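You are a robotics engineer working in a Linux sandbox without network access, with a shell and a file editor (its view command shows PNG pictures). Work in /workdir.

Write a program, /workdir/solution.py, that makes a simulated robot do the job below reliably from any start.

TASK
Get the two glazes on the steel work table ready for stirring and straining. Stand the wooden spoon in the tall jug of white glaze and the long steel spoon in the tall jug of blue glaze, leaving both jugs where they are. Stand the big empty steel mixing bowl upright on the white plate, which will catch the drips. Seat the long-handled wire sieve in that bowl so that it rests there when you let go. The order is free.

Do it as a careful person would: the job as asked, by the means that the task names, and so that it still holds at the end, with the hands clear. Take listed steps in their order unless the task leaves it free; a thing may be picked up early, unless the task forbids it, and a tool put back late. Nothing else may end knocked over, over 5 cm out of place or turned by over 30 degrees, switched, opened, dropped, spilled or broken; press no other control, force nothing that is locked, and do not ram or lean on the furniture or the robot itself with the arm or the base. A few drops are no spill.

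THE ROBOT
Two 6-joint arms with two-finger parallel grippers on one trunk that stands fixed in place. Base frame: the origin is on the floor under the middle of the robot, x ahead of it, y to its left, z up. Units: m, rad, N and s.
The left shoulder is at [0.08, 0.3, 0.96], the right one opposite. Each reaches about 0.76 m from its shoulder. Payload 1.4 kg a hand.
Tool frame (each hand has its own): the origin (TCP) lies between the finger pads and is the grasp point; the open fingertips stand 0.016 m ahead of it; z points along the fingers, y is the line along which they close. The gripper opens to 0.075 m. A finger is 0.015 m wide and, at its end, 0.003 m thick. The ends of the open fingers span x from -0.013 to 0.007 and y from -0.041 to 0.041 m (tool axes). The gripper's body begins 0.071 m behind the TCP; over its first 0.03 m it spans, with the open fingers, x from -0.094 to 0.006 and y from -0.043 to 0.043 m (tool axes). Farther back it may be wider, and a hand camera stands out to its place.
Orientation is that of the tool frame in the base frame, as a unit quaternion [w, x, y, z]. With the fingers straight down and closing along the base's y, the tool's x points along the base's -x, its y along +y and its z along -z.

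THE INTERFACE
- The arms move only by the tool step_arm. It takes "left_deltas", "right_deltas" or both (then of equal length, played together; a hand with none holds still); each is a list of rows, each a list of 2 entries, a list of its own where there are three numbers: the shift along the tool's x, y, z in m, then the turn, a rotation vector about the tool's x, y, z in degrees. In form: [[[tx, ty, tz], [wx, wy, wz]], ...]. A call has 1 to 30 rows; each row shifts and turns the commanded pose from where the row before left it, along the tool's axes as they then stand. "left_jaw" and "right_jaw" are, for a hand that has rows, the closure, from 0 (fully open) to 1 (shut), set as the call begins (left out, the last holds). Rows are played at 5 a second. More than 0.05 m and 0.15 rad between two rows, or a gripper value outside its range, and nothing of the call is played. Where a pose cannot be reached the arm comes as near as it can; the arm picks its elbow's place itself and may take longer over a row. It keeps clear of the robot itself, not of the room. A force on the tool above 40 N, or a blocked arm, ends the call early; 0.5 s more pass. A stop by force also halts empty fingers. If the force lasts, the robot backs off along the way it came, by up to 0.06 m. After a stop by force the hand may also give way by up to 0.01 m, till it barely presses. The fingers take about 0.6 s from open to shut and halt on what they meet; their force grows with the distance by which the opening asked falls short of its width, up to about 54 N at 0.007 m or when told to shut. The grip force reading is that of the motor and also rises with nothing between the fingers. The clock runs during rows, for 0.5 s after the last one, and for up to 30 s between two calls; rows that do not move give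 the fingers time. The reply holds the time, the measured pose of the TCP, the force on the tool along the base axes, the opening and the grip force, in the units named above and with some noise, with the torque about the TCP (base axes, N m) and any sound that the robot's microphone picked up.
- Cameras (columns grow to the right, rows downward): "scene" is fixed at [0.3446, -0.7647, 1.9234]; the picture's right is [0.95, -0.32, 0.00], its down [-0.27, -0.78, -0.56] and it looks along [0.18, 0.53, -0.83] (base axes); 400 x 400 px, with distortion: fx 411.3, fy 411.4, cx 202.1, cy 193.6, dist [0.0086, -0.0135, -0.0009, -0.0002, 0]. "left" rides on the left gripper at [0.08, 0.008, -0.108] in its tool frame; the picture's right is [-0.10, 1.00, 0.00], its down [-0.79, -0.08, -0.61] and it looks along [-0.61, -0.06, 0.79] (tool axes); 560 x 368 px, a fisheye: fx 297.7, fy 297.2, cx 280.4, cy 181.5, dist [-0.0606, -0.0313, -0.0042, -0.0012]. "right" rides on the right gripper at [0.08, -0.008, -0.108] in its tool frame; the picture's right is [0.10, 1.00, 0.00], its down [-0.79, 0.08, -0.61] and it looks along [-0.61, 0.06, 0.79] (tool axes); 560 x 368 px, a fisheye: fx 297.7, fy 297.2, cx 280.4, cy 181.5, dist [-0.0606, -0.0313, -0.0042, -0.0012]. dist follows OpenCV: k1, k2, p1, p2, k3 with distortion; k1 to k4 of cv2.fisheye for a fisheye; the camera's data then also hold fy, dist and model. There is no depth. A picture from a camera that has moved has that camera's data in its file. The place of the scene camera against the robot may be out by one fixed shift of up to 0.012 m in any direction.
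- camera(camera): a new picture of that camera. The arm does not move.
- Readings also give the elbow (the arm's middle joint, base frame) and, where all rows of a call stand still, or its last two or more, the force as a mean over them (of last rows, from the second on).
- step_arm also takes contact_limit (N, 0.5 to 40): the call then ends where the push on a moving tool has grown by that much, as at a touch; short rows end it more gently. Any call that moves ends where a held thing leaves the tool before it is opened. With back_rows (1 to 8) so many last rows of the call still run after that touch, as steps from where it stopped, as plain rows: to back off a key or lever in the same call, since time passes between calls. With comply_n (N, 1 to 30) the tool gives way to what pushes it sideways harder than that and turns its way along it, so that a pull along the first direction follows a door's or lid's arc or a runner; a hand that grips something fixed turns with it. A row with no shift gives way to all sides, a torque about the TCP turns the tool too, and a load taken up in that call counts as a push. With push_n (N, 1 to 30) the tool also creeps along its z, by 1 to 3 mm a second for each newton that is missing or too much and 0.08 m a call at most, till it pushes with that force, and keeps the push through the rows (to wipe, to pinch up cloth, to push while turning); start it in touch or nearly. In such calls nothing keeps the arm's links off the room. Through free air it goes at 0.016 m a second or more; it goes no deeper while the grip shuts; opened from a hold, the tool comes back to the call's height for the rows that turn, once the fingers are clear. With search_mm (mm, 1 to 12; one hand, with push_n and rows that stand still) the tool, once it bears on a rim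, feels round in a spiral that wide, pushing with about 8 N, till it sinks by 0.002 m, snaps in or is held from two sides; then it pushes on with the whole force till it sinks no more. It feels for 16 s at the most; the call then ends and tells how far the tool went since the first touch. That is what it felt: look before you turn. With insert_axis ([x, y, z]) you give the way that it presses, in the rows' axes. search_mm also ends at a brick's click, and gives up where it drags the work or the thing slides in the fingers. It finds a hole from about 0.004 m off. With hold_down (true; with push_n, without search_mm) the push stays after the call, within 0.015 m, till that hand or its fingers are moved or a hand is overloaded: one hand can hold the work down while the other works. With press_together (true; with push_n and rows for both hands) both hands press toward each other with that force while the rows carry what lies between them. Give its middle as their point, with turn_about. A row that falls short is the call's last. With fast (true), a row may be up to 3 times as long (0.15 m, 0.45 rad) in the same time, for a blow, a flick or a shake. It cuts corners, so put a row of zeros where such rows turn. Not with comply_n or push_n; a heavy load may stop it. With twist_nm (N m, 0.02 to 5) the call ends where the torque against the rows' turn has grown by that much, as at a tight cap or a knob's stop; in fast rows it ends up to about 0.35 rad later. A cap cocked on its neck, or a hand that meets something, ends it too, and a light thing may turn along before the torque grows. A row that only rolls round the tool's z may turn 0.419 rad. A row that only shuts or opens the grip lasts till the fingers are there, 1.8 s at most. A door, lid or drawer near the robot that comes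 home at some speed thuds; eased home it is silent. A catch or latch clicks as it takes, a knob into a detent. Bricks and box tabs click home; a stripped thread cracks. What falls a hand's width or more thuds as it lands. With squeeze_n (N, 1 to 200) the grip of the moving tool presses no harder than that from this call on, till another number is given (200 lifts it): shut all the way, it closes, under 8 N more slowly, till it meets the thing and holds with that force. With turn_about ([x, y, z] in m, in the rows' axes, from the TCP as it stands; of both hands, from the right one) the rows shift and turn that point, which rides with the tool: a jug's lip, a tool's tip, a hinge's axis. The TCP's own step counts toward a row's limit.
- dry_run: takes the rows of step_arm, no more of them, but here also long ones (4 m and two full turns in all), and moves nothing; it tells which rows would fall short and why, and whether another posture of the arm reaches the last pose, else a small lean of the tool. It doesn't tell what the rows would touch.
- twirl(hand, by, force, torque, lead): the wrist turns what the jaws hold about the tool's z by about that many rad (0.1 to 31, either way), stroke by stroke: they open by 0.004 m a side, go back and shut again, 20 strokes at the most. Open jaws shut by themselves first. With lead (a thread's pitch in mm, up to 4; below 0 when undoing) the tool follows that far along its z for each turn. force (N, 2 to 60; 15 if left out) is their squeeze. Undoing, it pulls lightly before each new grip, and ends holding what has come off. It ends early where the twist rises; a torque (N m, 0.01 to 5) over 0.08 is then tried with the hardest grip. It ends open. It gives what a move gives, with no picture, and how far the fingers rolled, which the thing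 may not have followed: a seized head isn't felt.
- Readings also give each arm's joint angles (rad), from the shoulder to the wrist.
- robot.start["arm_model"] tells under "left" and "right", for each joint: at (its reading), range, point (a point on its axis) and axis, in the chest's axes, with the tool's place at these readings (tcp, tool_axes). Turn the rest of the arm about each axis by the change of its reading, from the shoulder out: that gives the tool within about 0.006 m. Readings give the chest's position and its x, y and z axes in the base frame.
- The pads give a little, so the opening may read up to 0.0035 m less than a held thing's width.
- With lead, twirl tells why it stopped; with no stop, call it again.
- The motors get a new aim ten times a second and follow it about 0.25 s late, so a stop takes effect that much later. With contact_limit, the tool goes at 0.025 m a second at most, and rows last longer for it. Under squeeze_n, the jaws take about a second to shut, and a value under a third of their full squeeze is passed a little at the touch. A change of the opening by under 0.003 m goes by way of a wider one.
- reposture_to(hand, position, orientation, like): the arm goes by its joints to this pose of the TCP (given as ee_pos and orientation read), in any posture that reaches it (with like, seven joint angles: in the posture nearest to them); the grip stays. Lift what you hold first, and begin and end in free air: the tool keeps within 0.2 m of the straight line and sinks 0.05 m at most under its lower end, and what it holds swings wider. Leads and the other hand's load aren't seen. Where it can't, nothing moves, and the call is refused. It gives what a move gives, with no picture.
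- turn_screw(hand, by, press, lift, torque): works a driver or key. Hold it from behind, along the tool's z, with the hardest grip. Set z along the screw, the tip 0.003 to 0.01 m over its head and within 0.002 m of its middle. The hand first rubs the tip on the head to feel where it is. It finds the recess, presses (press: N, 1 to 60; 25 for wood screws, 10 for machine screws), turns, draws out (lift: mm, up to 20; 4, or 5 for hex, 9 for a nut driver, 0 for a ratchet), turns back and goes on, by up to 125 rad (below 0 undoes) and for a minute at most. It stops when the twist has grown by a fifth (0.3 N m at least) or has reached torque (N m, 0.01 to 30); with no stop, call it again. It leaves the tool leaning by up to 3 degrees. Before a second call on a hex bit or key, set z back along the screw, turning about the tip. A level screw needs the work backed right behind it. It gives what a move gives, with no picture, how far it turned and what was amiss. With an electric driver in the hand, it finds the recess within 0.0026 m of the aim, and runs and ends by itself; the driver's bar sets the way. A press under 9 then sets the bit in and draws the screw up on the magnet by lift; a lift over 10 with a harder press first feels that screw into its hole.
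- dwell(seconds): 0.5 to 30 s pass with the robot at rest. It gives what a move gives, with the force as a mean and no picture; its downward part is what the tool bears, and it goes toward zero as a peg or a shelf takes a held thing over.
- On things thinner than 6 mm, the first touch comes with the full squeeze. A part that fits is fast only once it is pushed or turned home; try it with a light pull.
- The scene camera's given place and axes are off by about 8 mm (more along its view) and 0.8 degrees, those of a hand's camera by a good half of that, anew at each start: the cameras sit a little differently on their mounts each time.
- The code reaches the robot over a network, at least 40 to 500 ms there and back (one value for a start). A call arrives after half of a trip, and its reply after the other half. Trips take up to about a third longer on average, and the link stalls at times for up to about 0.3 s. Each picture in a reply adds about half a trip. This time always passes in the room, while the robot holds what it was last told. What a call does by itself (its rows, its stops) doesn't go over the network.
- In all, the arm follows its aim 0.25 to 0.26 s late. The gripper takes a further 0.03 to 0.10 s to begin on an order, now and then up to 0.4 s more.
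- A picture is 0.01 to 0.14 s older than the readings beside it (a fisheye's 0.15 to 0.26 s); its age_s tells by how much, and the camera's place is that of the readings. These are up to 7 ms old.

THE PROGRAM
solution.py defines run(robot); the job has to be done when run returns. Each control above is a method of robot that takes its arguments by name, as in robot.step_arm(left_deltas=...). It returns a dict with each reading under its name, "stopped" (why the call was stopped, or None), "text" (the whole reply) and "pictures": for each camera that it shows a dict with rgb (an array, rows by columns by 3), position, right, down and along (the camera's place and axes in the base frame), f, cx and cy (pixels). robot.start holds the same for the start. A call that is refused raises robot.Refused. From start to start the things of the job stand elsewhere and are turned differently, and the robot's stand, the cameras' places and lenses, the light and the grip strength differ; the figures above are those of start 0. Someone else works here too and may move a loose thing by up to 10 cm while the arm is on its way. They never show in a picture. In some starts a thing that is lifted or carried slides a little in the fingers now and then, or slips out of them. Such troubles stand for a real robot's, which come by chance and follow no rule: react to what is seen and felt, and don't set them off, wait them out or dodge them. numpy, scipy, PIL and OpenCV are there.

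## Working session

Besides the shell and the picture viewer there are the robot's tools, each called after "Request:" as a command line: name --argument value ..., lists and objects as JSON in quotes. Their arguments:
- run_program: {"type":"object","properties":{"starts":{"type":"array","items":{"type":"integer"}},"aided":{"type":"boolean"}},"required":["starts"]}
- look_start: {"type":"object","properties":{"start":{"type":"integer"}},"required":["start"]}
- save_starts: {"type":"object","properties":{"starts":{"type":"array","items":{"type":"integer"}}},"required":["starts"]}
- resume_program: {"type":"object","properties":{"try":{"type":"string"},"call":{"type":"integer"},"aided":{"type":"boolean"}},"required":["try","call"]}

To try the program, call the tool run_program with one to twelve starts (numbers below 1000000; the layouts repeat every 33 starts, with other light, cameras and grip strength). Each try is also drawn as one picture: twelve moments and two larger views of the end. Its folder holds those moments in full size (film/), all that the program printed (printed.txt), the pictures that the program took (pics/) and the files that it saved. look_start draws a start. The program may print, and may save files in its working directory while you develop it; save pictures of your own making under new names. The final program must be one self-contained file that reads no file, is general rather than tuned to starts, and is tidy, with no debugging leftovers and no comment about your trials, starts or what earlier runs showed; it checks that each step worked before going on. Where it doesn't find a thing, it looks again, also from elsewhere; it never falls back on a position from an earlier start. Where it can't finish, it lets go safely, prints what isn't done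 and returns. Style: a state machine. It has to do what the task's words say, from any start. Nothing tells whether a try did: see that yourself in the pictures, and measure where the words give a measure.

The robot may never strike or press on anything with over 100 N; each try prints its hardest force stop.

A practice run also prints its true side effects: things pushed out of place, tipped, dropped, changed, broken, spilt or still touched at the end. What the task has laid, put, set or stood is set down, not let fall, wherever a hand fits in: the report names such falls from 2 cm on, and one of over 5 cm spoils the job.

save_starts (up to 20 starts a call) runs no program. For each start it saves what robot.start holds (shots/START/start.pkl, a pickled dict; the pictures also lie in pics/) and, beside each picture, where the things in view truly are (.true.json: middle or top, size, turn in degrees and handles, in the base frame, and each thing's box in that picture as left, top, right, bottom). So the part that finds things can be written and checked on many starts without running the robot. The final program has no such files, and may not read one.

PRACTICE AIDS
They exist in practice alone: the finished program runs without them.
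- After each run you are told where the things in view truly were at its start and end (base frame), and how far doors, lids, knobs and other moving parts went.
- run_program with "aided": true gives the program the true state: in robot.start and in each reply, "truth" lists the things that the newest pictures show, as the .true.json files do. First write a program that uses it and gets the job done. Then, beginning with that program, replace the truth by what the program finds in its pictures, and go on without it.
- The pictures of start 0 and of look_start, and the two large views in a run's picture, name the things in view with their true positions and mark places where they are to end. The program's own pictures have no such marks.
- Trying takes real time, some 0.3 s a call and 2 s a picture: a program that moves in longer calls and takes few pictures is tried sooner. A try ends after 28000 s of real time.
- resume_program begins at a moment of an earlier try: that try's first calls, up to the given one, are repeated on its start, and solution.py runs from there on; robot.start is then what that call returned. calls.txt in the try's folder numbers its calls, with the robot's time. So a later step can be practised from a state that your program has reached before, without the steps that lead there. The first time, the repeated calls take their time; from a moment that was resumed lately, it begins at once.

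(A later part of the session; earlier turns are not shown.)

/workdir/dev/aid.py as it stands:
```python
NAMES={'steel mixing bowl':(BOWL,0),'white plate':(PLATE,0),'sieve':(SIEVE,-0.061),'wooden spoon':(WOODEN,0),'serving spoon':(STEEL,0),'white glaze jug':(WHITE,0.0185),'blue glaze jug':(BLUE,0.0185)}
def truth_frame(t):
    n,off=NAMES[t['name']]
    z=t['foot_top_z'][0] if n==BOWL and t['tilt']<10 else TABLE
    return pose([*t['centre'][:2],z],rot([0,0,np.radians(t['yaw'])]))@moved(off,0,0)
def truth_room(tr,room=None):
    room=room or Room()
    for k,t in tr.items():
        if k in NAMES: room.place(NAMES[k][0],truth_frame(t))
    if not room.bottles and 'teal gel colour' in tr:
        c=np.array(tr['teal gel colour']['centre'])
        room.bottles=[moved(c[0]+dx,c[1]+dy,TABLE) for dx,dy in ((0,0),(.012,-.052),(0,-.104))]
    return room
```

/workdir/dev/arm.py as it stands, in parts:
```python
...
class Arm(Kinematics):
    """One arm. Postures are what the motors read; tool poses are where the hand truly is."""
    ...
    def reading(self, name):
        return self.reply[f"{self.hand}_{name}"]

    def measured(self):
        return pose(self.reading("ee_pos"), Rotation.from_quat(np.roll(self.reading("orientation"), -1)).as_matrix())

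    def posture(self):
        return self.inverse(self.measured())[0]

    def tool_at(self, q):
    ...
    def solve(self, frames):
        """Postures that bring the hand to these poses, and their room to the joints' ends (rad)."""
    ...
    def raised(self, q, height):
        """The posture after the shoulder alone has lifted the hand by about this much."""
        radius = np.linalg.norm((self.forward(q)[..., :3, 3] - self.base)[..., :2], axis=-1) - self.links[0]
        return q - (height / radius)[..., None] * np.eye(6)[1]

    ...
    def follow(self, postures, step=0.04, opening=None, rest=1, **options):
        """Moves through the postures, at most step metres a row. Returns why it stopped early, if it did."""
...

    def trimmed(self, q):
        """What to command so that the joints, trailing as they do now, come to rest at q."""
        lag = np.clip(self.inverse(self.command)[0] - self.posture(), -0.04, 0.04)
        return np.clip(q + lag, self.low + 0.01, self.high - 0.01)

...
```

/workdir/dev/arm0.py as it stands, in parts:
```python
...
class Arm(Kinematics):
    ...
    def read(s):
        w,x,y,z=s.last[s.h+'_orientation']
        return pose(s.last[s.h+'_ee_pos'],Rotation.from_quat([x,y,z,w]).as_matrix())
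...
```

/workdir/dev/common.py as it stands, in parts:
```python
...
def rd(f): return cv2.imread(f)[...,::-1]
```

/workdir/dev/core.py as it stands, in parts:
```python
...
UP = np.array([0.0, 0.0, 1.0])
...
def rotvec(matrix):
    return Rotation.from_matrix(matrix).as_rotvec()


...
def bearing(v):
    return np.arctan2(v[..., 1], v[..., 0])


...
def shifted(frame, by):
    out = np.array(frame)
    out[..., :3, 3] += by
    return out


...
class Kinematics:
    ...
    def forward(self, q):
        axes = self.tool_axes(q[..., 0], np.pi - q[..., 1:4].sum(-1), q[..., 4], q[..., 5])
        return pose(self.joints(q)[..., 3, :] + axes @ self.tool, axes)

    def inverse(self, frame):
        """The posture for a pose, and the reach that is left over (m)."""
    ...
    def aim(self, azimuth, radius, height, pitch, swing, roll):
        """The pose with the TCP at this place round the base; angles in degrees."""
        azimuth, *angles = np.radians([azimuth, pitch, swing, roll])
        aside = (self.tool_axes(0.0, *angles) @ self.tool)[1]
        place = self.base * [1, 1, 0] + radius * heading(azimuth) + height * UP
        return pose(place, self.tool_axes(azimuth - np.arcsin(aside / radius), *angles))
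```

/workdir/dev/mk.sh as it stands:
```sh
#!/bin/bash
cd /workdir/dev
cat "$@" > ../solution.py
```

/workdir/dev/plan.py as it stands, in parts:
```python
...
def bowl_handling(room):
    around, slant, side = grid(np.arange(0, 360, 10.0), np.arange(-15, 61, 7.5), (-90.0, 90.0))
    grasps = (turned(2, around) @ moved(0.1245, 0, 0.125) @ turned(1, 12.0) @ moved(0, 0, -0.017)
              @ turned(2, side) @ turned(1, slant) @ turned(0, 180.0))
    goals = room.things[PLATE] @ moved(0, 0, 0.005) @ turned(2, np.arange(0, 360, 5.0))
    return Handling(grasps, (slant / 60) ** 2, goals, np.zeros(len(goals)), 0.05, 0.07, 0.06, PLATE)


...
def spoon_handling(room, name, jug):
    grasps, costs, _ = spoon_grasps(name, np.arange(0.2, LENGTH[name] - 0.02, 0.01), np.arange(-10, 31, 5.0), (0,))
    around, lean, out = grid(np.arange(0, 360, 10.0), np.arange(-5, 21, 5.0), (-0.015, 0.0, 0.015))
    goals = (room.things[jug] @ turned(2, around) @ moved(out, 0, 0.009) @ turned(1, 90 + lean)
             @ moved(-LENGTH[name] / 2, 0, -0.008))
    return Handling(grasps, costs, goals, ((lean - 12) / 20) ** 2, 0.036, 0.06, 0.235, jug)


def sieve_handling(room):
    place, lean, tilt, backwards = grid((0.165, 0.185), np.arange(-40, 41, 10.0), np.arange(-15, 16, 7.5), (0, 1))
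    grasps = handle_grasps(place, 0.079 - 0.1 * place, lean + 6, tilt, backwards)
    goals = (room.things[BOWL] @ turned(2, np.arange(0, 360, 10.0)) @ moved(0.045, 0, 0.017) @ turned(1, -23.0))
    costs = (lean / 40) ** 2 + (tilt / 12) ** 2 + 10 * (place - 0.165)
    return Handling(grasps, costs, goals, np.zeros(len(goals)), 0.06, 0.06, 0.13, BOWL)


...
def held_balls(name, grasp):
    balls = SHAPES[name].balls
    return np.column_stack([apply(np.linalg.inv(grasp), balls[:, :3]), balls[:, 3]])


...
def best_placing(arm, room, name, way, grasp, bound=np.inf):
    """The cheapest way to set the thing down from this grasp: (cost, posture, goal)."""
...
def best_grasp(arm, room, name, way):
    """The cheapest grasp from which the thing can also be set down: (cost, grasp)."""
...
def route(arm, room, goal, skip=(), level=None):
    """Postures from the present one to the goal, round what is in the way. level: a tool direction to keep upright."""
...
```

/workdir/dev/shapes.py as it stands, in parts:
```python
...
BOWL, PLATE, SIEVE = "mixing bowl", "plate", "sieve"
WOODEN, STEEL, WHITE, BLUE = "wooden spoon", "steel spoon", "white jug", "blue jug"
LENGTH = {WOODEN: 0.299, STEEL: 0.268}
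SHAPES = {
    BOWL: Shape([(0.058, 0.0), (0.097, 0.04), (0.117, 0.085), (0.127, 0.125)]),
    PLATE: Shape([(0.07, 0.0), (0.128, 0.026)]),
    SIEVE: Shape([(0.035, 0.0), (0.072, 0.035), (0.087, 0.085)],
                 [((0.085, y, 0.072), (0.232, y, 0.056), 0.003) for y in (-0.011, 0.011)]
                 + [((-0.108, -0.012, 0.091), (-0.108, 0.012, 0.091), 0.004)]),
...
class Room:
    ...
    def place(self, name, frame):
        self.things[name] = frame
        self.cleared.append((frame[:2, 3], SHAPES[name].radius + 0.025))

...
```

```bash
cd /workdir/dev; cat vis.py lib.py common.py mont.py j.py g.py f2.py e4.py dv.py p1.py; ls ../runs
```

```text
def box_corners(xs, ys, zs):
    return np.array(list(itertools.product(xs, ys, zs)), float)


def hand_parts(opening):
    """Corners of the convex parts of the gripper, in the tool frame."""
    half = opening / 2
    finger = np.vstack([box_corners((-0.006, 0.007), (half, half + 0.003), (0.016,)),
                        box_corners((-0.060, 0.007), (half, half + 0.024), (-0.055,)),
                        box_corners((-0.094, 0.007), (half, half + 0.024), (-0.075,))])
    return [finger, finger * [1, -1, 1], box_corners((-0.094, 0.006), (-0.043, 0.043), (-0.105, -0.068))]


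def edge_field(rgb, free):
    """Edge direction (as a doubled angle) and strength, evened out against local contrast."""
    smooth = cv2.GaussianBlur(rgb.astype(np.float32), (0, 0), 0.9)
    gx, gy = (cv2.Sobel(smooth, cv2.CV_32F, *d, scale=1 / 8) for d in ((1, 0), (0, 1)))
    xx, yy, xy = (gx * gx).mean(2), (gy * gy).mean(2), (gx * gy).mean(2)
    contrast = cv2.GaussianBlur(xx + yy, (0, 0), 2.5) + 2.0
    return np.dstack([(yy - xx) / contrast, -2 * xy / contrast, np.ones_like(xx)]) * free[..., None]


class View:
    """One picture, with the lens and the camera's pose."""

    def __init__(self, picture):
        self.rgb, self.frame = np.asarray(picture["rgb"]), camera_pose(picture)
        self.focal = np.array([picture["f"], picture.get("fy", picture["f"])])
        self.centre = np.array([picture["cx"], picture["cy"]])
        self.dist = np.array(picture.get("dist", np.zeros(5)), float)
        self.fisheye = picture.get("model") == "fisheye"
        self.free = np.zeros(self.rgb.shape[:2], np.uint8)
        self.free[3:-3, 3:-3] = 1
        if self.fisheye:
            rows, columns = np.indices(self.free.shape)
            self.free[np.hypot(columns - self.centre[0], rows - self.centre[1]) > 0.92 * self.focal[0]] = 0
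        self.fields = {}

    def lens(self, local):
        x, y, z, k = local[..., 0], local[..., 1], local[..., 2], self.dist
        if self.fisheye:
            radius = np.hypot(x, y) + 1e-9
            angle = np.arctan2(radius, z)
            scale = angle * self.squeeze(angle) / radius
            flat = np.stack([x * scale, y * scale], -1)
        else:
            x, y = x / np.maximum(z, 1e-3), y / np.maximum(z, 1e-3)
            r2 = np.minimum(x * x + y * y, 1.5)
            scale = 1 + r2 * (k[0] + r2 * (k[1] + r2 * k[4]))
            flat = np.stack([x * scale + 2 * k[2] * x * y + k[3] * (r2 + 2 * x * x),
                             y * scale + 2 * k[3] * x * y + k[2] * (r2 + 2 * y * y)], -1)
        return flat * self.focal + self.centre

    def squeeze(self, angle):
        a2, k = np.minimum(angle, 1.15) ** 2, self.dist
        return 1 + a2 * (k[0] + a2 * (k[1] + a2 * (k[2] + a2 * k[3])))

    def project(self, points):
        return self.lens((points - self.frame[:3, 3]) @ self.frame[:3, :3])

    def rays(self, pixels):
        """Unit rays of a fisheye's pixels, in the camera's axes."""
        flat = (np.asarray(pixels, float) - self.centre) / self.focal
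        radius = np.linalg.norm(flat, axis=-1, keepdims=True) + 1e-9
        angle = radius
        for _ in range(15):
            angle = radius / self.squeeze(angle)
        return np.concatenate([flat * np.sin(angle) / radius, np.cos(angle)], -1)

    def cover(self, parts, margin):
        """Leave out of the picture what these convex parts hide."""
        hidden = np.zeros_like(self.free)
        for corners in parts:
            filled = np.vstack([(corners[:, None] * t + corners * (1 - t)).reshape(-1, 3) for t in (0.25, 0.5)])
            cv2.fillConvexPoly(hidden, cv2.convexHull(np.int32(np.clip(self.project(filled), -3000, 3000))), 1)
        self.free[cv2.dilate(hidden, np.ones((2 * margin + 1,) * 2, np.uint8)) > 0] = 0
        self.fields = {}

    def sample(self, image, pixels):
        flat = np.clip(pixels, -50, 3000).astype(np.float32).reshape(-1, pixels.shape[-2], 2)
        return cv2.remap(image, flat, None, cv2.INTER_LINEAR).reshape(*pixels.shape[:-1], -1)

    def support(self, segments, blur):
        """How well edges follow each segment (..., 2, 3), and how far it is in view."""
        if blur not in self.fields:
            self.fields[blur] = cv2.GaussianBlur(edge_field(self.rgb, self.free), (0, 0), blur)
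        ends = self.project(segments)
        way = unit(ends[..., 1, :] - ends[..., 0, :])
        found = self.sample(self.fields[blur], ends.mean(-2))
        dx, dy = way[..., 0], way[..., 1]
        return found[..., 0] * (dx * dx - dy * dy) + found[..., 1] * 2 * dx * dy, found[..., 2]


def chain(points):
    return np.stack([points[:-1], points[1:]], 1)


def ring(radius, height, count=48):
    return chain(radius * heading(np.linspace(0, 2 * np.pi, count + 1)) + height * UP)


def maximise(score, start, spread, rounds=8, count=120):
    """Cross-entropy search; score takes many parameter rows at once."""
    random = np.random.default_rng(0)
    mean, cover = np.array(start, float), np.diag(np.square(spread))
    for _ in range(rounds):
        rows = np.vstack([mean, random.multivariate_normal(mean, cover, count)])
        best = rows[np.argsort(-score(rows))[:count // 6]]
        cover = 0.75 * (best - mean).T @ (best - mean) / len(best) + 0.15 * cover
        mean = best.mean(0)
    return mean


def feature_matches(views):
    """Rays to the same features in pairs of views: (view a, view b, ray a, ray b)."""
    sift, found = cv2.SIFT_create(contrastThreshold=0.015), []
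    for view in views:
        points, codes = sift.detectAndCompute(cv2.cvtColor(view.rgb, cv2.COLOR_RGB2GRAY), view.free)
        found.append((view.rays([p.pt for p in points]), np.sqrt(codes / codes.sum(1, keepdims=True))))
    out = []
    for a, b in itertools.combinations(range(len(views)), 2):
        (rays_a, codes_a), (rays_b, codes_b) = found[a], found[b]
        gap = 1 - codes_a @ codes_b.T
        best, two = gap.argmin(1), np.partition(gap, 1, axis=1)
        good = (two[:, 0] < 0.64 * two[:, 1]) & (gap.argmin(0)[best] == np.arange(len(best)))
        out += [(a, b, rays_a[i], rays_b[best[i]]) for i in np.flatnonzero(good)]
    return [np.array(column) for column in zip(*out)]


def epipolar_errors(frames, matches):
    """By what angle the two rays of each match miss one another."""
    a, b, rays_a, rays_b = matches
    rays_a = np.einsum("nij,nj->ni", frames[a, :3, :3], rays_a)
    rays_b = np.einsum("nij,nj->ni", frames[b, :3, :3], rays_b)
    base = unit(frames[b, :3, 3] - frames[a, :3, 3])
    across_a, across_b = np.cross(base, rays_a), np.cross(base, rays_b)
    return dot(across_a, rays_b) / np.sqrt(dot(across_a, across_a) + dot(across_b, across_b) + 1e-4)


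def robust_fit(errors, start, spread, scales):
    """Gauss-Newton with a prior round zero and outliers weighted down."""
    x = np.array(start, float)
    for scale in np.repeat(scales, 3):
        now = errors(x)
        weight = 1 / (1 + (now / scale) ** 2) / scale
        slope = np.array([(errors(x + 1e-3 * step) - now) / 1e-3 for step in np.diag(spread)]).T * weight[:, None]
        x -= spread * np.linalg.solve(slope.T @ slope + np.eye(len(x)), slope.T @ (now * weight) + x / spread)
    return x
from common import *
import os
exec(open('/workdir/dev/core.py').read()+open('/workdir/dev/vis.py').read())
np.set_printoptions(precision=2,suppress=True,linewidth=200)
def pics(run,cam):
    d=glob.glob(f'/workdir/runs/{run}')[0]; out=[]
    for f in sorted(glob.glob(d+f'/pics/*_{cam}.png')):
        p=json.load(open(f[:-4]+'.json')); p['rgb']=np.ascontiguousarray(rd(f)); out.append(p)
    return out
def drawseg(im,view,seg,col,sc=1):
    for a,b in (view.project(seg)+.5)*sc-.5:
        if max(abs(a).max(),abs(b).max())<3000: cv2.line(im,tuple(np.int32(a*16)),tuple(np.int32(b*16)),col,1,cv2.LINE_AA,4)
def levers(K,q):
    J=K.joints(q); T=K.forward(q); out=heading(q[...,0]); c=apply(T,np.array([[-0.04,0,-0.13]]))[...,0,:]
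    z=np.zeros(q.shape[:-1])
    return np.stack([z,dot(J[...,2,:]-J[...,0,:],out),dot(J[...,3,:]-J[...,1,:],out),dot(c-J[...,2,:],out),z,z],-1)
def anchored(run,s,h,D=None):
    """views calibrated with the truth as anchors (dev only)"""
    D=D or pickle.load(open('/workdir/dev/g.pkl','rb')); Q,M,obs,mount,x0=D[s,h]
    st,tr=load(s); K=Kinematics(st,h); T0=K.forward(Q); sag=np.radians([0,1,1,5,0,0])*levers(K,Q)
    V=[View(p) for p in pics(run,h)[1:]]
    def fr(x):
        T=K.forward(Q+np.r_[x[0],0,0,x[1:4]]+sag); o=heading(Q[:,0])
        T[:,:3,3]=T0[:,:3,3]+x[4]*o+x[5]*np.cross(UP,o)+x[6]*UP
        return T@pose(x[7:10],rot(x[10:13]))@mount
    def cerr(x):
        F=fr(x); out=[]
        for i,nm,c,u,rays in obs:
            d=rays@F[i,:3,:3].T; o=F[i,:3,3]; t=(c[2]-o[2])/d[:,2]; P=o+t[:,None]*d
            r=np.linalg.norm((P-c)[:,:2],axis=1); e=unit((P-c)*[1,1,0]); nrm=unit(np.cross(np.cross(UP,e),d))
            out.append((r-(.1235 if 'bowl' in nm else .1275))*abs(dot(e,nrm))/t)
        return np.concatenate(out)
    sig=np.r_[np.radians([1,3,3,3]),[.004]*3,[0.004]*3,[0.006]*3]
    x=robust_fit(lambda x:np.r_[epipolar_errors(fr(x),M),cerr(x)*.7],np.zeros(13),sig,np.array([20,12,6,3,1.5,1])/298)
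    for v,q in zip(V,Q): v.cover([apply(K.forward(q),p) for p in hand_parts(0.004)],14)
    for v,f in zip(V,fr(x)): v.frame=f
    return V,tr
def rectify(v,c,size,z,res=0.001):
    xs=np.arange(-size[0]/2,size[0]/2,res); ys=np.arange(-size[1]/2,size[1]/2,res)
    P=np.stack(np.broadcast_arrays(c[0]-xs[:,None],c[1]-ys[None,:],z),-1)
    return v.sample(v.rgb,v.project(P))
import pickle, json, numpy as np, cv2
def load(s):
    st=pickle.load(open(f'/workdir/shots/{s}/start.pkl','rb'))
    tr={}
    for c in ('left','right','scene'):
        for t in json.load(open(f'/workdir/shots/{s}/pics/000_{c}.true.json'))['things']:
            tr[t['name']]=t
    return st,tr
def save(n,rgb): cv2.imwrite(n,np.ascontiguousarray(rgb[...,::-1]))
import glob,os
def montage(ims,cols,name,labels=None):
    h=max(i.shape[0] for i in ims); w=max(i.shape[1] for i in ims)
    rows=(len(ims)+cols-1)//cols
    M=np.zeros((h*rows,w*cols,3),np.uint8)
    for k,i in enumerate(ims):
        i=np.ascontiguousarray(i).copy()
        if labels: cv2.putText(i,str(labels[k]),(4,16),0,0.55,(255,255,0),2)
        M[k//cols*h:k//cols*h+i.shape[0],k%cols*w:k%cols*w+i.shape[1]]=i
    save(name,M)
def rd(f): return cv2.imread(f)[...,::-1]
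from common import *
import sys
d=glob.glob(f'/workdir/runs/{sys.argv[1]}*')[0]
fs=sorted(glob.glob(d+'/pics/*'+(sys.argv[2] if len(sys.argv)>2 else '')+'.png'))
if len(sys.argv)>3: fs=fs[slice(*[int(a) if a else None for a in sys.argv[3].split(':')])]
montage([rd(f) for f in fs],3,'m.png',[os.path.basename(f)[:-4] for f in fs])
from lib import *
def body(t): return pose([*t['centre'][:2],0.9],rot([0,0,np.radians(t['yaw'])]))
def rect(v,F,xr,yr,z,res=0.0005):
    xs=np.arange(*xr,res); ys=np.arange(*yr,res)[::-1]
    P=np.stack(np.broadcast_arrays(xs[None,:],ys[:,None],z),-1)
    im=np.ascontiguousarray(v.sample(v.rgb,v.project(P@F[:3,:3].T+F[:3,3])))
    for x in np.arange(-.2,.21,.05):
        u=int((x-xr[0])/res); cv2.line(im,(u,0),(u,12),(255,0,0),1); cv2.putText(im,'%d'%round(x*1000),(u+2,12),0,.4,(255,0,0))
    for y in np.arange(-.1,.11,.01):
        u=int((yr[1]-y)/res); cv2.line(im,(0,u),(12 if abs(y)>1e-6 else 30,u),(255,0,0),1)
    return im
if __name__=='__main__':
    ims=[]
    for s,iv in ((0,0),(7,0),(11,0),(11,5)):
        V,tr=anchored(f'008_start{s}',s,'left'); F=body(tr['sieve'])
        ims+=[rect(V[iv],F,(-.2,.2),(-.1,.1),z) for z in (0.062,0.085)]
    montage(ims,2,'m.png')
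    ims=[]
    for s,iv in ((0,1),(0,8),(7,1),(7,8),(11,1),(27,7)):
        V,tr=anchored(f'008_start{s}',s,'right')
        ims+=[rect(V[iv],body(tr[n]),(-.2,.2),(-.05,.05),z) for n,z in (('wooden spoon',.008),('serving spoon',.014))]
    montage(ims,2,'m1.png')
from lib import *
import pickle
SAG=np.radians([0,2.0,3.0,6.0,0,0])
def track(v,seg,w=3):
    ends=v.project(seg); mid=ends.mean(-2); way=unit(ends[:,1]-ends[:,0]); n=way[:,::-1]*[1,-1]
    ts=np.arange(-w,w+.01,.25)
    P=mid[:,None]+ts[None,:,None]*n[:,None]
    g=cv2.GaussianBlur(v.rgb.astype(np.float32),(0,0),1.0)
    val=v.sample(g,P); d=np.linalg.norm(val[:,4:]-val[:,:-4],axis=-1)
    k=d.argmax(1); ok=(d.max(1)>12)&(k>0)&(k<d.shape[1]-1)&(v.sample(v.free.astype(np.float32),mid[None])[0,:,0]>.99)
    return ok,mid+ts[2:-2][k][:,None]*n,n
D={}
for s in (0,1,7,11,27,32):
  st,tr=load(s)
  for h in ('right','left'):
    K=Kinematics(st,h); mount=np.linalg.inv(K.home)@camera_pose(st['pictures'][h])
    V=[View(p) for p in pics(f'008_start{s}',h)[1:]]
    Q=np.array([K.inverse(v.frame@np.linalg.inv(mount))[0] for v in V])
    for v,q in zip(V,Q): v.cover([apply(K.forward(q),p) for p in hand_parts(0.004)],14)
    M=feature_matches(V); lev=levers(K,Q)
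    fr=lambda x: K.forward(Q+x[:6]+SAG*lev)@pose(x[6:9],rot(x[9:12]))@mount
    sig=np.r_[np.radians([.01,.3,.3,3,3,3]),[0.004]*3,[0.007]*3]
    x=robust_fit(lambda x:epipolar_errors(fr(x),M),np.zeros(12),sig,np.array([12,6,3,1.5,1])/298)
    for v,f in zip(V,fr(x)): v.frame=f
    obs=[]
    for n,r,z in (('steel mixing bowl',.127,1.023),('white plate',.128,.925)):
        if h=='left' and 'bowl' in n: continue
        c=np.array(tr[n]['centre']); c[2]=z
        y=np.r_[c,r]
        for blur,sp in ((5,.012),(2.5,.005),(1.2,.002)):
            def sc(X):
                S=ring(1,0,72)[None]*X[:,3,None,None,None]+X[:,None,None,:3]
                return sum(v.support(S,blur)[0].sum(-1) for v in V)
            y=maximise(sc,y,[sp,sp,sp,sp/3])
        S=ring(y[3],0,72)+y[:3]
        for i,v in enumerate(V):
            ok,p,nn=track(v,S)
            if ok.sum()>8: obs.append((i,n,c,ring(1,0,72).mean(1)[ok],v.rays(p[ok])))
    D[s,h]=(Q,M,obs,mount,x)
pickle.dump(D,open('g.pkl','wb'))
from lib import *
import pickle,sys
D=pickle.load(open('g.pkl','rb'))
for name,SAG,sp,alpha in (('nosag',0,1e-5,0),('sag',1,1e-5,0),('sag+pos',1,.003,0),('alpha',1,.003,1)):
  print(name); E=[]
  for (s,h),(Q,M,obs,mount,x0) in D.items():
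    st,tr=load(s); K=Kinematics(st,h); lev=levers(K,Q); T0=K.forward(Q)
    sag=np.radians([0,1,1,5,0,0])*lev*SAG
    def tools(x):
        T=K.forward(Q+np.r_[x[0],0,0,x[1:4]]+sag)
        o=heading(Q[:,0])
        T[:,:3,3]=T0[:,:3,3]+x[4]*o+x[5]*np.cross(UP,o)+x[6]*UP
        if alpha: T[:,:3,3]+=K.forward(Q+np.r_[x[0],0,0,0,x[2],0])[:,:3,3]-T0[:,:3,3]
        return T
    fr=lambda x: tools(x)@pose(x[7:10],rot(x[10:13]))@mount
    sig=np.r_[np.radians([1,3,3,3]),[sp]*3,[0.004]*3,[0.006]*3]
    x=robust_fit(lambda x:epipolar_errors(fr(x),M),np.zeros(13),sig,np.array([20,12,6,3,1.5,1])/298)
    e=epipolar_errors(fr(x),M)*298; F=fr(x)
    o=''
    for nm,r0 in (('steel',.1235),('white',.1275)):
        ob=[b for b in obs if nm in b[1]]
        if not ob: continue
        def cerr(y):
            out=[]
            for i,_,c,u,rays in ob:
                c=c+y[:3]; d=rays@F[i,:3,:3].T; o=F[i,:3,3]; t=(c[2]-o[2])/d[:,2]; P=o+t[:,None]*d
                r=np.linalg.norm((P-c)[:,:2],axis=1); e=unit((P-c)*[1,1,0]); nrm=unit(np.cross(np.cross(UP,e),d))
                out.append((r-r0-y[3])*abs(dot(e,nrm))/t)
            return np.concatenate(out)
        y=robust_fit(cerr,np.zeros(4),np.array([.03,.03,1e-5,.01]),np.array([20,6,2])/298)
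        u=unit((ob[0][2]-K.base)*[1,1,0]); E.append(np.array([y[:3]@u,y[:3]@np.cross(UP,u),y[3]])*1000)
        o+=' %s %s res %.1f'%(nm,E[-1].round(1),np.sqrt(np.mean(cerr(y)**2))*298)
    print(' ',s,h,'%.0f'%np.log1p(e**2).clip(0,3).sum(),np.degrees(x[:4]).round(1),(x[4:7]*1000).round(1),(x[7:10]*1000).round(1),np.degrees(x[10:]).round(1),o)
  print('mean',np.mean(E,0),'std',np.std(E,0))
class Arm(Kinematics):
    def __init__(s,robot,h):
        super().__init__(robot.start,h); s.r=robot; s.h=h; s.cmd=s.home
    def go(s,T,jaw=None,line=False):
        q1,sl=s.inverse(T); q0,_=s.inverse(s.cmd)
        m=min((q1-s.low).min(),(s.high-q1).min())
        if m<0.02 or sl<0: print('UNREACH',q1,m,sl); return
        for n in range(1,200):
            t=np.linspace(0,1,n+1)
            P=blend(s.cmd,T,t) if line else s.forward(q0+np.outer(t,q1-q0))
            D=np.linalg.inv(P[:-1])@P[1:]; w=rotvec(D[:,:3,:3])
            if np.linalg.norm(D[:,:3,3],axis=1).max()<0.045 and np.linalg.norm(w,axis=1).max()<0.14: break
        rows=[[a.tolist(),np.degrees(b).tolist()] for a,b in zip(D[:,:3,3],w)]+[[[0,0,0],[0,0,0]]]
        for i in range(0,len(rows),30):
            k={s.h+'_deltas':rows[i:i+30]}
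            if jaw is not None: k[s.h+'_jaw']=jaw
            r=s.r.step_arm(**k)
        s.cmd=T
        if r['stopped'] or np.linalg.norm(T[:3,3]-r[s.h+'_ee_pos'])>0.012: print('BAD',r['text'])
        return r
def run(robot):
    L=Arm(robot,'left'); R=Arm(robot,'right')
    for A in (L,R):
        T=A.cmd.copy(); T[2,3]=max(T[2,3],1.0); A.go(T,line=True,jaw=0.95)
        A.go(A.aim(np.degrees(bearing(T[:3,3]-A.base)),0.26,1.2,50,0,0))
    robot.camera(camera='scene')
    for A,azs in ((R,(-32,-5,22,45)),(L,(30,0,-28))):
        for az in azs:
            if A.go(A.aim(az,0.41,1.28,62,-18,-110)): robot.camera(camera=A.h)
        if A.go(A.aim(azs[-1],0.30,1.22,50,0,0)): robot.camera(camera=A.h)
        for az in azs[::-1]:
            if A.go(A.aim(az,0.41,1.28,62,18,110)): robot.camera(camera=A.h)
        A.go(A.aim(azs[0],0.26,1.2,50,0,0))
from common import *
import time
for f in ('core','shapes','arm','plan','aid'): exec(compile(open(f'/workdir/dev/{f}.py').read(),f+'.py','exec'))
np.set_printoptions(precision=2,suppress=True,linewidth=200)
class Fake:
    def __init__(s,st): s.start=st
from dv import *
import sys
for s in map(int,sys.argv[1:]):
    st,tr=load(s); room=truth_room(tr); R=Arm(Fake(st),'right'); L=Arm(Fake(st),'left')
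    if PLATE not in room.things: room.place(PLATE,moved(.465,.11,.9))
    for name,arm,mk in ((BOWL,R,lambda:bowl_handling(room)),(STEEL,R,lambda:spoon_handling(room,STEEL,BLUE)),(WOODEN,R,lambda:spoon_handling(room,WOODEN,WHITE)),(SIEVE,L,lambda:sieve_handling(room))):
        t=time.time(); way=mk(); c,g=best_grasp(arm,room,name,way)
        if g is None: print(s,name,'NONE')
        else:
            c2,q,goal=best_placing(arm,room,name,way,g); q0=arm.solve(room.things[name]@g)[0]
            print(s,name,'%.2f %.2f'%(c,c2),(g[:3,3]*1000).round(),g[:3,2].round(2),np.degrees(q0).round(),np.degrees(q).round(),goal[:3,0].round(2),'%.1fs'%(time.time()-t))
        if name==BOWL: room.place(BOWL,room.things[PLATE]@moved(0,0,.005))
        elif name in LENGTH: del room.things[name]; room.standing[name]=way.target
003_start27
004_start0
005_start0
006_start0
006_start4
007_start0
008_start0
008_start1
008_start11
008_start27
008_start32
008_start7
009_start11
009_start4
009_start7
010_start0
010_start1
010_start11
```

View /workdir/start0/pics/000_scene.png

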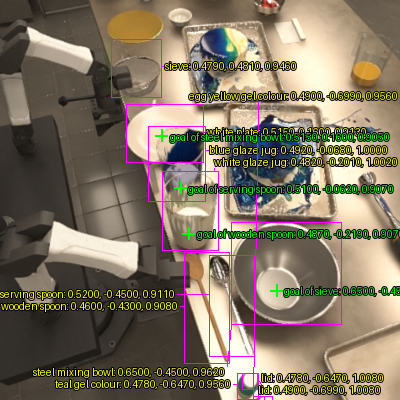

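```bash
cd /workdir/dev; python mont.py 008_start7 '' ; python - <<'E'
from common import *
im=rd('m.png'); print(im.shape)
E
cat ../runs/010_start0/calls.txt | head -30; ls ../runs/010_start0 ../runs/010_start0/pics | head -60
```

```text
(2800, 1680, 3)
1 3.8 s step_arm
2 7.6 s step_arm
3 7.6 s camera
4 11.5 s step_arm
5 11.6 s camera
6 13.2 s step_arm
7 14.8 s step_arm
8 16.6 s step_arm
9 16.7 s camera
10 19.1 s step_arm
11 19.2 s camera
12 26.1 s step_arm
13 26.2 s camera
14 26.3 s camera
15 27.6 s step_arm
16 28.8 s step_arm
17 28.9 s camera
18 30.7 s step_arm
19 32.9 s step_arm
20 33.0 s camera
21 42.6 s step_arm
22 42.7 s camera
23 44.4 s step_arm
24 45.5 s step_arm
25 46.5 s step_arm
26 48.4 s step_arm
27 48.5 s camera
28 50.3 s step_arm
29 50.4 s camera
30 57.4 s step_arm
../runs/010_start0:
calls.txt
film
film.png
pics
printed.txt
solution.py

../runs/010_start0/pics:
000_left.json
000_left.png
000_right.json
000_right.png
000_scene.json
000_scene.png
004_scene.json
004_scene.png
006_right.json
006_right.png
011_right.json
011_right.png
014_scene.json
014_scene.png
017_scene.json
017_scene.png
018_right.json
018_right.png
021_scene.json
021_scene.png
024_scene.json
024_scene.png
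027_right.json
027_right.png
033_right.json
033_right.png
035_scene.json
035_scene.png
038_scene.json
038_scene.png
039_right.json
039_right.png
043_scene.json
043_scene.png
047_scene.json
047_scene.png
050_right.json
050_right.png
056_right.json
056_right.png
058_scene.json
058_scene.png
061_scene.json
061_scene.png
062_right.json
062_right.png
066_scene.json
066_scene.png
069_scene.json
069_scene.png
073_left.json
```

View /workdir/dev/m.png

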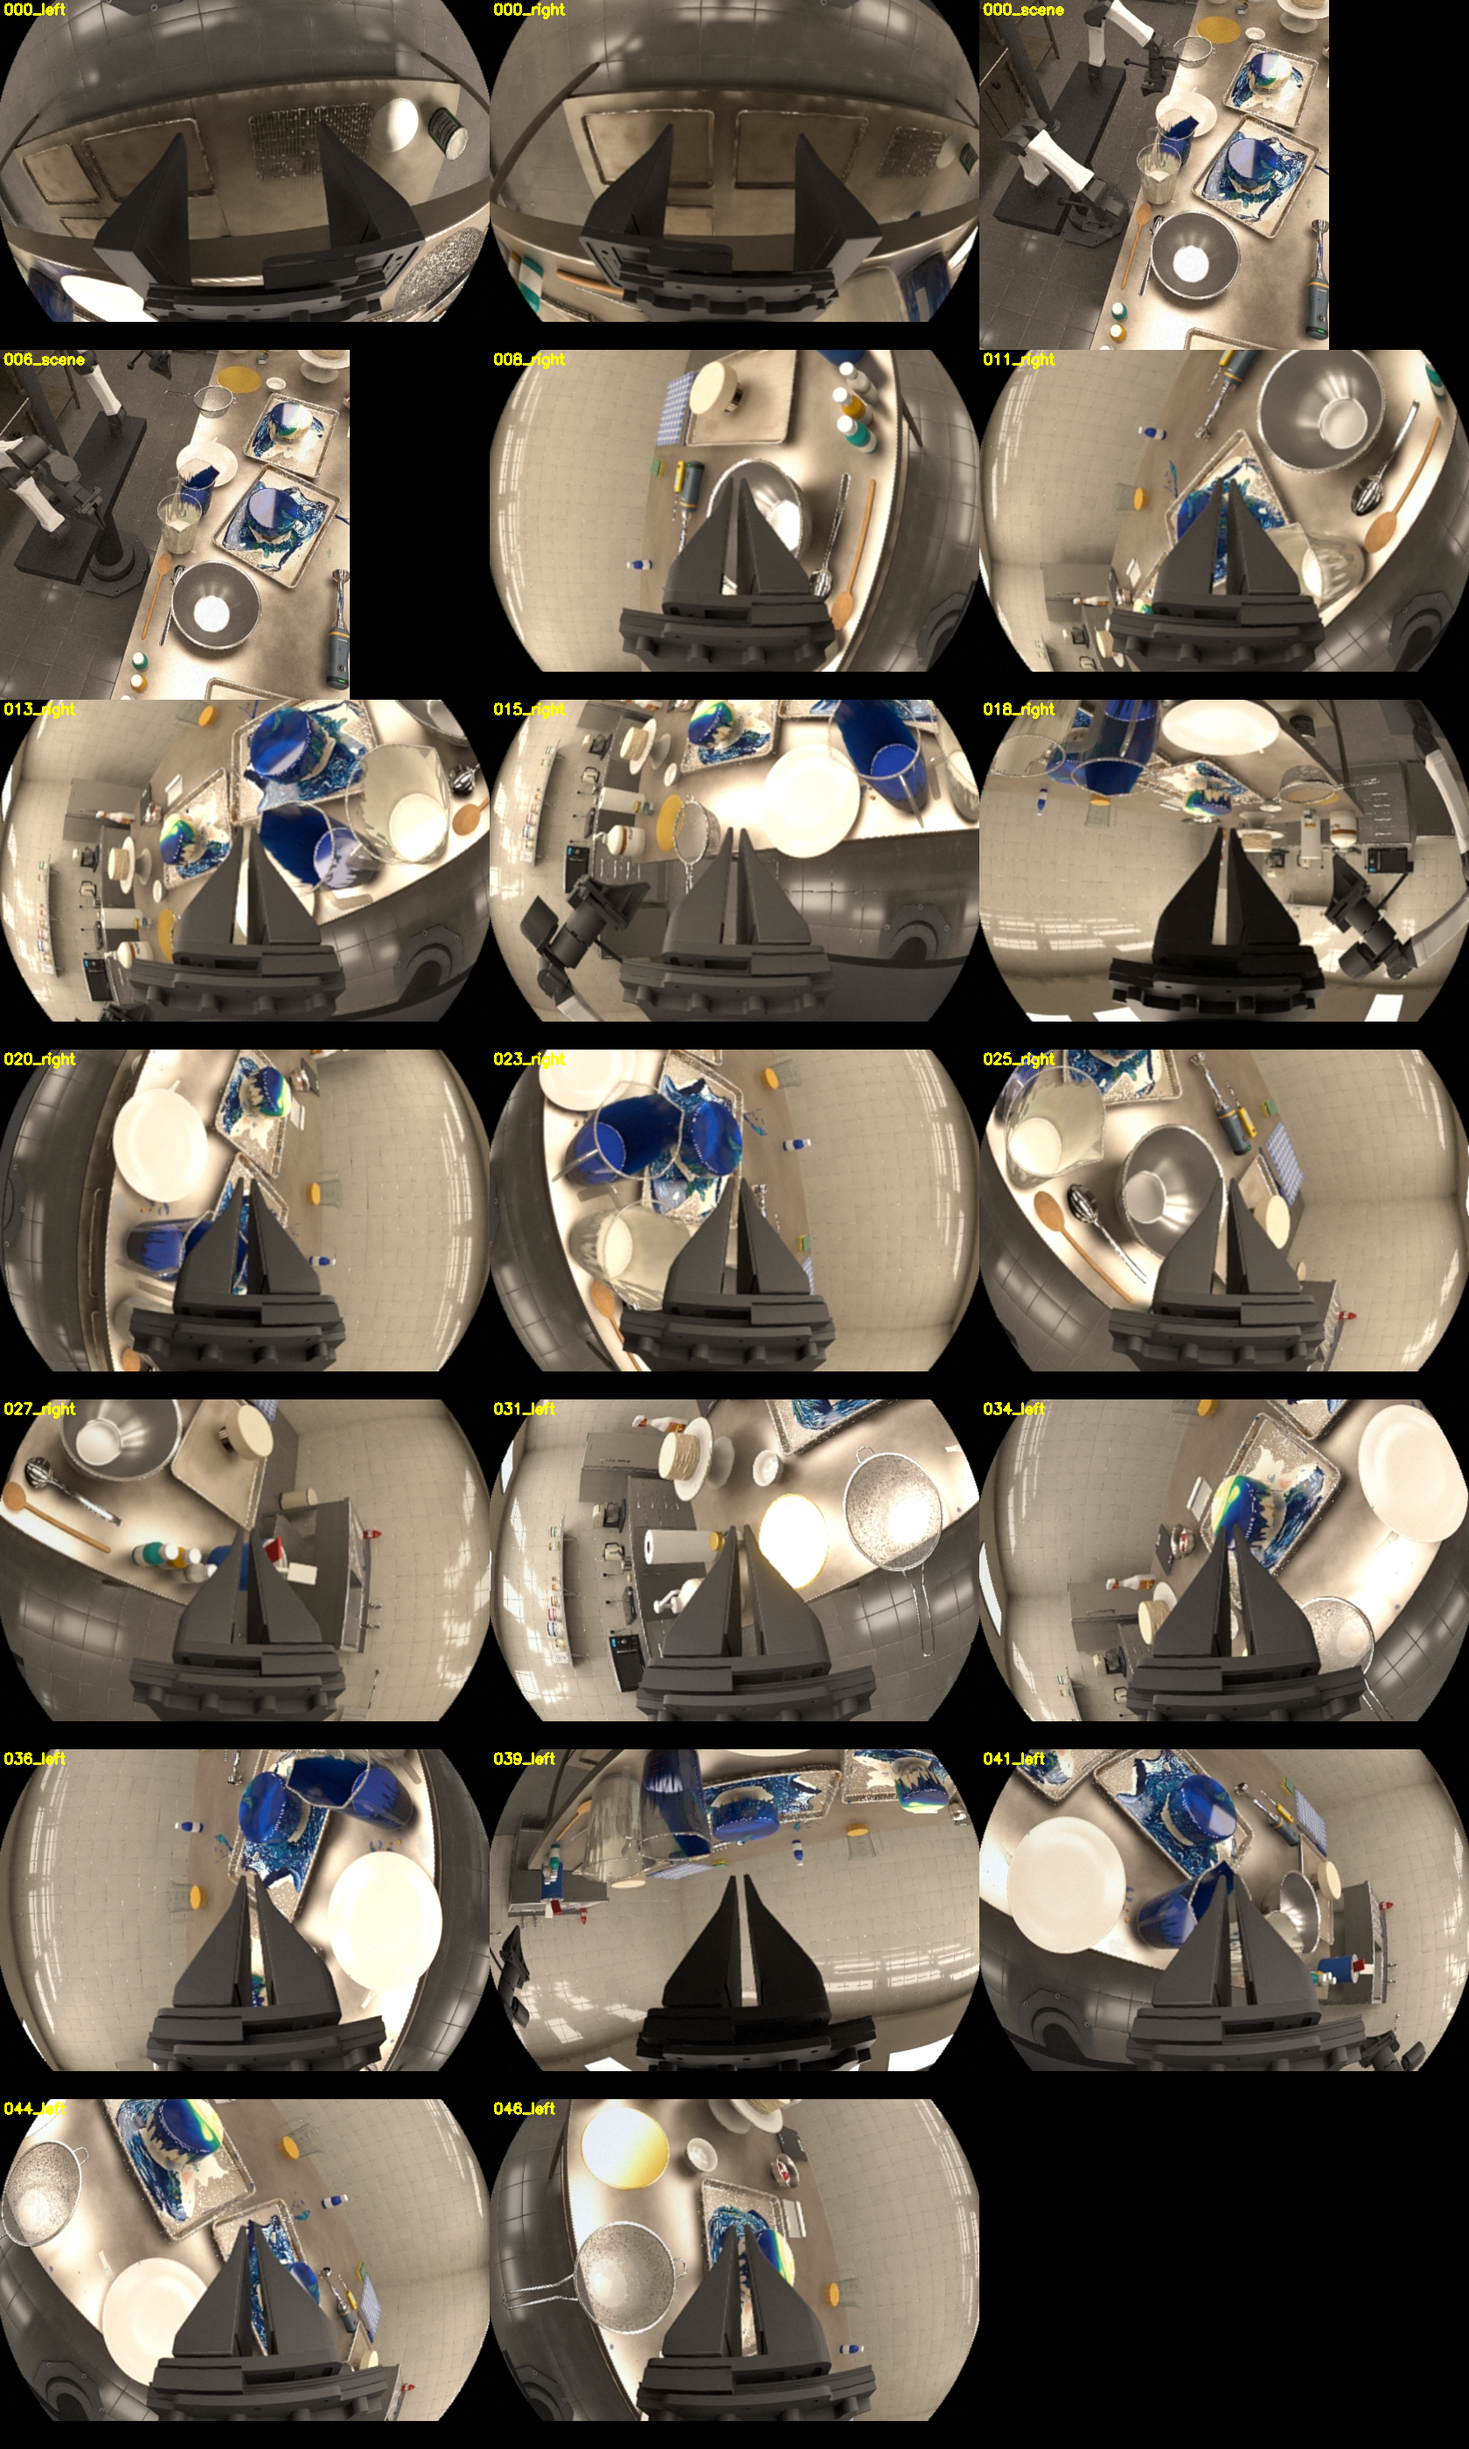

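```bash
cd /workdir/dev; python - <<'E'
s=open('arm.py').read()
a=s.index('    def trimmed(self, q):')
s=s[:a]+'''    def aimed(self):
        return self.inverse(self.command)[0]

    def trimmed(self, q):
        """What to command so that the joints, trailing as they do now, come to rest at q."""
        lag = np.clip(self.aimed() - self.posture(), -0.16, 0.16)
        return np.clip(q + lag, self.low + 0.01, self.high - 0.01)

    def settle(self, q, within=0.002):
        """Takes out what sag and friction have left between the hand and this posture."""
        for _ in range(3):
            miss = np.linalg.inv(self.forward(q)) @ self.measured()
            if np.linalg.norm(miss[:3, 3]) + 0.06 * np.linalg.norm(rotvec(miss[:3, :3])) < within:
                break
            self.follow([self.trimmed(q)], 0.008)

    def grip(self, opening):
        return self.follow([self.aimed()], opening=opening, rest=3)
'''
open('arm.py','w').write(s)
s=open('plan.py').read()
s=s.replace("np.arange(-40, 41, 10.0), np.arange(-15, 16, 7.5), (0, 1))","np.arange(-10, 51, 10.0), (-4.0, 0.0, 4.0), (0, 1))")
s=s.replace("costs = (lean / 40) ** 2 + (tilt / 12) ** 2 + 10 * (place - 0.165)","costs = ((lean - 15) / 40) ** 2 + (tilt / 5) ** 2 + 20 * (place - 0.165)")
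open('plan.py','w').write(s)
E
python p1.py $(seq 0 32) | grep -i sieve
cat > a2.py <<'E'
import time
def truth(r):
    t=r['truth']
    if isinstance(t,dict): t=t.get('things',t)
    return {a['name']:a for a in t}
INV={v[0]:k for k,v in NAMES.items()}
def log(*a):
    with open('log.txt','a') as f: print(*a,file=f)
def say(arm,tag,stop=None):
    log('  ',tag,'t',arm.reply['time_s'],'pos',arm.reading('ee_pos'),'lag',((arm.measured()-arm.command)[:3,3]*1000).round(),np.degrees(arm.posture()-arm.aimed()).round(1),'F',arm.reading('ft_force'),'M',arm.reading('moment'),'open',arm.reading('opening'),'grip',arm.reading('grasp_force'),'STOP '+str(stop) if stop else '',[ (k,v) for k,v in arm.reply.items() if 'sound' in k or 'heard' in k] or '')
def brief(t): return t and (t['centre'],t['yaw'],t['tilt'])
def run(robot):
    np.set_printoptions(precision=3,suppress=True,linewidth=200)
    R,L=Arm(robot,'right'),Arm(robot,'left'); room=truth_room(truth(robot.start))
    def look(name=None,cam='scene'):
        r=robot.camera(camera=cam); tr=truth(r)
        for k,t in tr.items():
            if k in NAMES and NAMES[k][0]!=name and NAMES[k][0] not in room.standing:
                n=NAMES[k][0]; F=truth_frame(t)
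                if n in room.things and np.linalg.norm((F-room.things[n])[:3,3])>0.004: log('   MOVED',n,room.things[n][:3,3],F[:3,3],'yaw',np.degrees(bearing(room.things[n][:3,0])).round(),t['yaw'],t['tilt'])
                room.place(n,F)
        return tr
    def park(arm): 
        return arm.solve(arm.aim(45 if arm is L else -45,0.26,1.2,50,0,0))[0]
    for arm in (L,R):
        q=arm.solve(shifted(arm.home,UP*max(0,1.0-arm.home[2,3])))[0]
        arm.follow([q,arm.raised(q,0.1),park(arm)],opening=0.05)
    look()
    for name,arm,mk in ((BOWL,R,lambda:bowl_handling(room)),(STEEL,R,lambda:spoon_handling(room,STEEL,BLUE)),(WOODEN,R,lambda:spoon_handling(room,WOODEN,WHITE)),(SIEVE,L,lambda:sieve_handling(room))):
      if arm is L: R.follow(route(R,room,park(R)))
      for attempt in range(3):
        log(name,attempt)
        for _ in range(3):
            way=mk(); c,g=best_grasp(arm,room,name,way)
            if g is None: break
            was=room.things[name]; q=arm.solve(was@g)[0]
            stop=arm.follow(route(arm,room,arm.raised(q,way.lift)),opening=way.opening); say(arm,'hover',stop)
            look(cam=arm.hand)
            if np.abs(room.things[name]-was).max()<0.004: break
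        if g is None: log('no grasp'); break
        log('   grasp %.2f'%c,g[:3,3],g[:3,2],np.degrees(q).round())
        arm.settle(arm.raised(q,way.lift)); say(arm,'settled')
        stop=arm.follow([arm.trimmed(arm.raised(q,0.02))],0.015); say(arm,'near',stop)
        if name in LENGTH:
            stop=arm.follow([arm.trimmed(arm.raised(q,-0.012))],0.005); say(arm,'touch',stop)
        else:
            stop=arm.follow([arm.trimmed(q)],0.008); say(arm,'at',stop)
        log('   off',((arm.tool_at(arm.posture())-was@g)[:3,3]*1000).round(1))
        arm.grip(0.0); say(arm,'shut'); t=look(name,arm.hand).get(INV[name]); log('  ',brief(t))
        arm.load=held_balls(name,g)
        def inhand(tag):
            t=look(name).get(INV[name])
            if t:
                T=arm.tool_at(arm.posture()); F=T@np.linalg.inv(g)
                exp=F[:3,:3]@np.array([-NAMES[INV[name]][1],0,SHAPES[name].top/2])+F[:3,3]
                log('   inhand',tag,((t['centre']-exp)@T[:3,:3]*1000).round(),'tilt',t['tilt'],'exp %.0f'%np.degrees(np.arccos(F[2,2])),t['centre'])
        stop=arm.follow([arm.raised(arm.aimed(),way.lift+0.02)],0.012); say(arm,'lift',stop); inhand('lift')
        if arm.reading('opening')<0.002: stop='empty'
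        if not stop:
            c,q2,goal=best_placing(arm,room,name,mk(),g)
            path=route(arm,room,arm.raised(q2,way.drop+0.03),skip=(name,),level=None if name in LENGTH else g[2,:3])
            stop=arm.follow(path,0.03); say(arm,'over',stop); inhand('over'); robot.camera(camera=arm.hand)
        if not stop:
            c,q3,goal=best_placing(arm,room,name,mk(),g)
            if np.abs(q3-q2).max()>0.01: q2=q3; arm.follow(route(arm,room,arm.raised(q2,way.drop+0.03),skip=(name,)),0.03)
            arm.settle(arm.raised(q2,way.drop),0.004); say(arm,'settled')
            stop=arm.follow([arm.trimmed(arm.raised(q2,0.035))],0.02); say(arm,'low',stop)
        if not stop:
            stop=arm.follow([arm.trimmed(q2)],0.006); say(arm,'down',stop)
        if not stop:
            stop=arm.follow([arm.raised(q2,-0.01)],0.006); say(arm,'rest',stop)
            log('   off',((arm.tool_at(arm.posture())-goal@g)[:3,3]*1000).round(1)); inhand('down')
        arm.load=np.zeros((0,4))
        arm.grip(way.opening); say(arm,'open')
        if not stop and name in LENGTH: room.standing[name]=way.target; del room.things[name]
        s2=arm.follow([arm.raised(arm.posture(),0.14 if name in LENGTH and not stop else 0.08)],0.015); say(arm,'away',s2)
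        log('  ',brief(look().get(INV[name])))
        if not stop: break
    L.follow(route(L,room,park(L)))
E
./mk.sh core.py shapes.py arm.py plan.py aid.py a2.py
```

```text
0 sieve NONE
1 sieve 0.44 0.00 [165.   0.  62.] [-0.72 -0.   -0.69] [ 53.  38.  49.  90. -46.  85.] [  1.  10.  65.  85. -12.  29.] [-0.8   0.46  0.39] 0.0s
2 sieve 0.36 0.22 [165.   0.  62.] [-0.59 -0.   -0.81] [ 50.  -0.  99.  53. -23.  36.] [-12.   4.  71.  92.   0.  -2.] [-0.91  0.16  0.39] 0.0s
3 sieve 0.39 0.00 [165.   0.  62.] [-0.72 -0.   -0.69] [ 55.   6.  93.  65. -44.  69.] [-8. -1. 77. 82. -8. 20.] [-0.8   0.46  0.39] 0.0s
4 sieve NONE
5 sieve 0.39 0.00 [165.   0.  62.] [-0.72 -0.   -0.69] [ 34.  15.  86.  39. -25.  27.] [-7. 10. 65. 83. -9. 21.] [-0.8   0.46  0.39] 0.0s
6 sieve 0.39 0.00 [165.   0.  62.] [-0.72 -0.   -0.69] [ 32.   2. 101.  36. -23.  25.] [-8. -1. 77. 82. -8. 20.] [-0.8   0.46  0.39] 0.0s
7 sieve 0.39 0.00 [165.   0.  62.] [-0.72 -0.   -0.69] [ 55.  -6. 107.  52. -38.  50.] [-8. -1. 77. 82. -8. 20.] [-0.8   0.46  0.39] 0.0s
8 sieve NONE
9 sieve 0.39 0.00 [165.   0.  62.] [-0.72 -0.   -0.69] [ 35. -24. 123.  37. -16.  16.] [-8. -1. 77. 82. -8. 20.] [-0.8   0.46  0.39] 0.0s
10 sieve 0.39 0.00 [165.   0.  62.] [-0.72 -0.   -0.69] [ 21.  -6. 110.  31. -13.  12.] [-8. -1. 77. 82. -8. 20.] [-0.8   0.46  0.39] 0.0s
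11 sieve NONE
12 sieve 0.39 0.00 [165.   0.  62.] [-0.72 -0.   -0.69] [ 45. -16. 116.  42. -29.  32.] [-8. -1. 77. 82. -8. 20.] [-0.8   0.46  0.39] 0.0s
13 sieve NONE
14 sieve 0.39 0.00 [165.   0.  62.] [-0.72 -0.   -0.69] [ 25.   9.  94.  33. -15.  15.] [  1.  10.  65.  85. -12.  29.] [-0.8   0.46  0.39] 0.0s
15 sieve 0.39 0.00 [165.   0.  62.] [-0.72 -0.   -0.69] [ 35.   3. 100.  36. -23.  24.] [-8. -1. 77. 82. -8. 20.] [-0.8   0.46  0.39] 0.0s
16 sieve NONE
17 sieve 0.39 0.00 [165.   0.  62.] [-0.72 -0.   -0.69] [ 36. -21. 121.  37. -19.  19.] [-8. -1. 77. 82. -8. 20.] [-0.8   0.46  0.39] 0.0s
18 sieve 0.39 0.00 [165.   0.  62.] [-0.72 -0.   -0.69] [ 53.  -1. 101.  56. -41.  56.] [-8. -1. 77. 82. -8. 20.] [-0.8   0.46  0.39] 0.0s
19 sieve NONE
20 sieve 0.39 0.00 [165.   0.  62.] [-0.72 -0.   -0.69] [ 31. -23. 123.  35.  -8.   8.] [-8. -1. 77. 82. -8. 20.] [-0.8   0.46  0.39] 0.0s
21 sieve NONE
22 sieve NONE
23 sieve NONE
24 sieve 0.39 0.00 [165.   0.  62.] [-0.72 -0.   -0.69] [ 28.  11.  92.  35. -20.  21.] [  1.  10.  65.  85. -12.  29.] [-0.8   0.46  0.39] 0.0s
25 sieve 0.36 0.22 [165.   0.  62.] [-0.59 -0.   -0.81] [ 39.  18.  77.  57. -24.  37.] [-12.   4.  71.  92.   0.  -2.] [-0.91  0.16  0.39] 0.0s
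26 sieve NONE
27 sieve 0.36 0.22 [165.   0.  62.] [-0.59 -0.   -0.81] [ 29.  -4. 103.  49. -17.  24.] [-22.   0.  75.  92.  -2.   8.] [-0.8   0.46  0.39] 0.0s
28 sieve 0.39 0.00 [165.   0.  62.] [-0.72 -0.   -0.69] [ 38. -23. 122.  38. -19.  19.] [-8. -1. 77. 82. -8. 20.] [-0.8   0.46  0.39] 0.0s
29 sieve 5.58 3.19 [165.   0.  62.] [ 0.07 -0.07 -1.  ] [ 25.  35.  50.  90.   2. 115.] [-18.  41.  29.  99.  25. 106.] [0.46 0.8  0.39] 0.0s
30 sieve 0.39 0.00 [165.   0.  62.] [-0.72 -0.   -0.69] [ 35. -24. 123.  35.  -7.   7.] [-8. -1. 77. 82. -8. 20.] [-0.8   0.46  0.39] 0.0s
31 sieve NONE
32 sieve 0.39 0.00 [165.   0.  62.] [-0.72 -0.   -0.69] [ 56.  22.  74.  53. -37.  46.] [ 19. -12.  86.  87. -14.  37.] [-0.86  0.31  0.39] 0.0s
```

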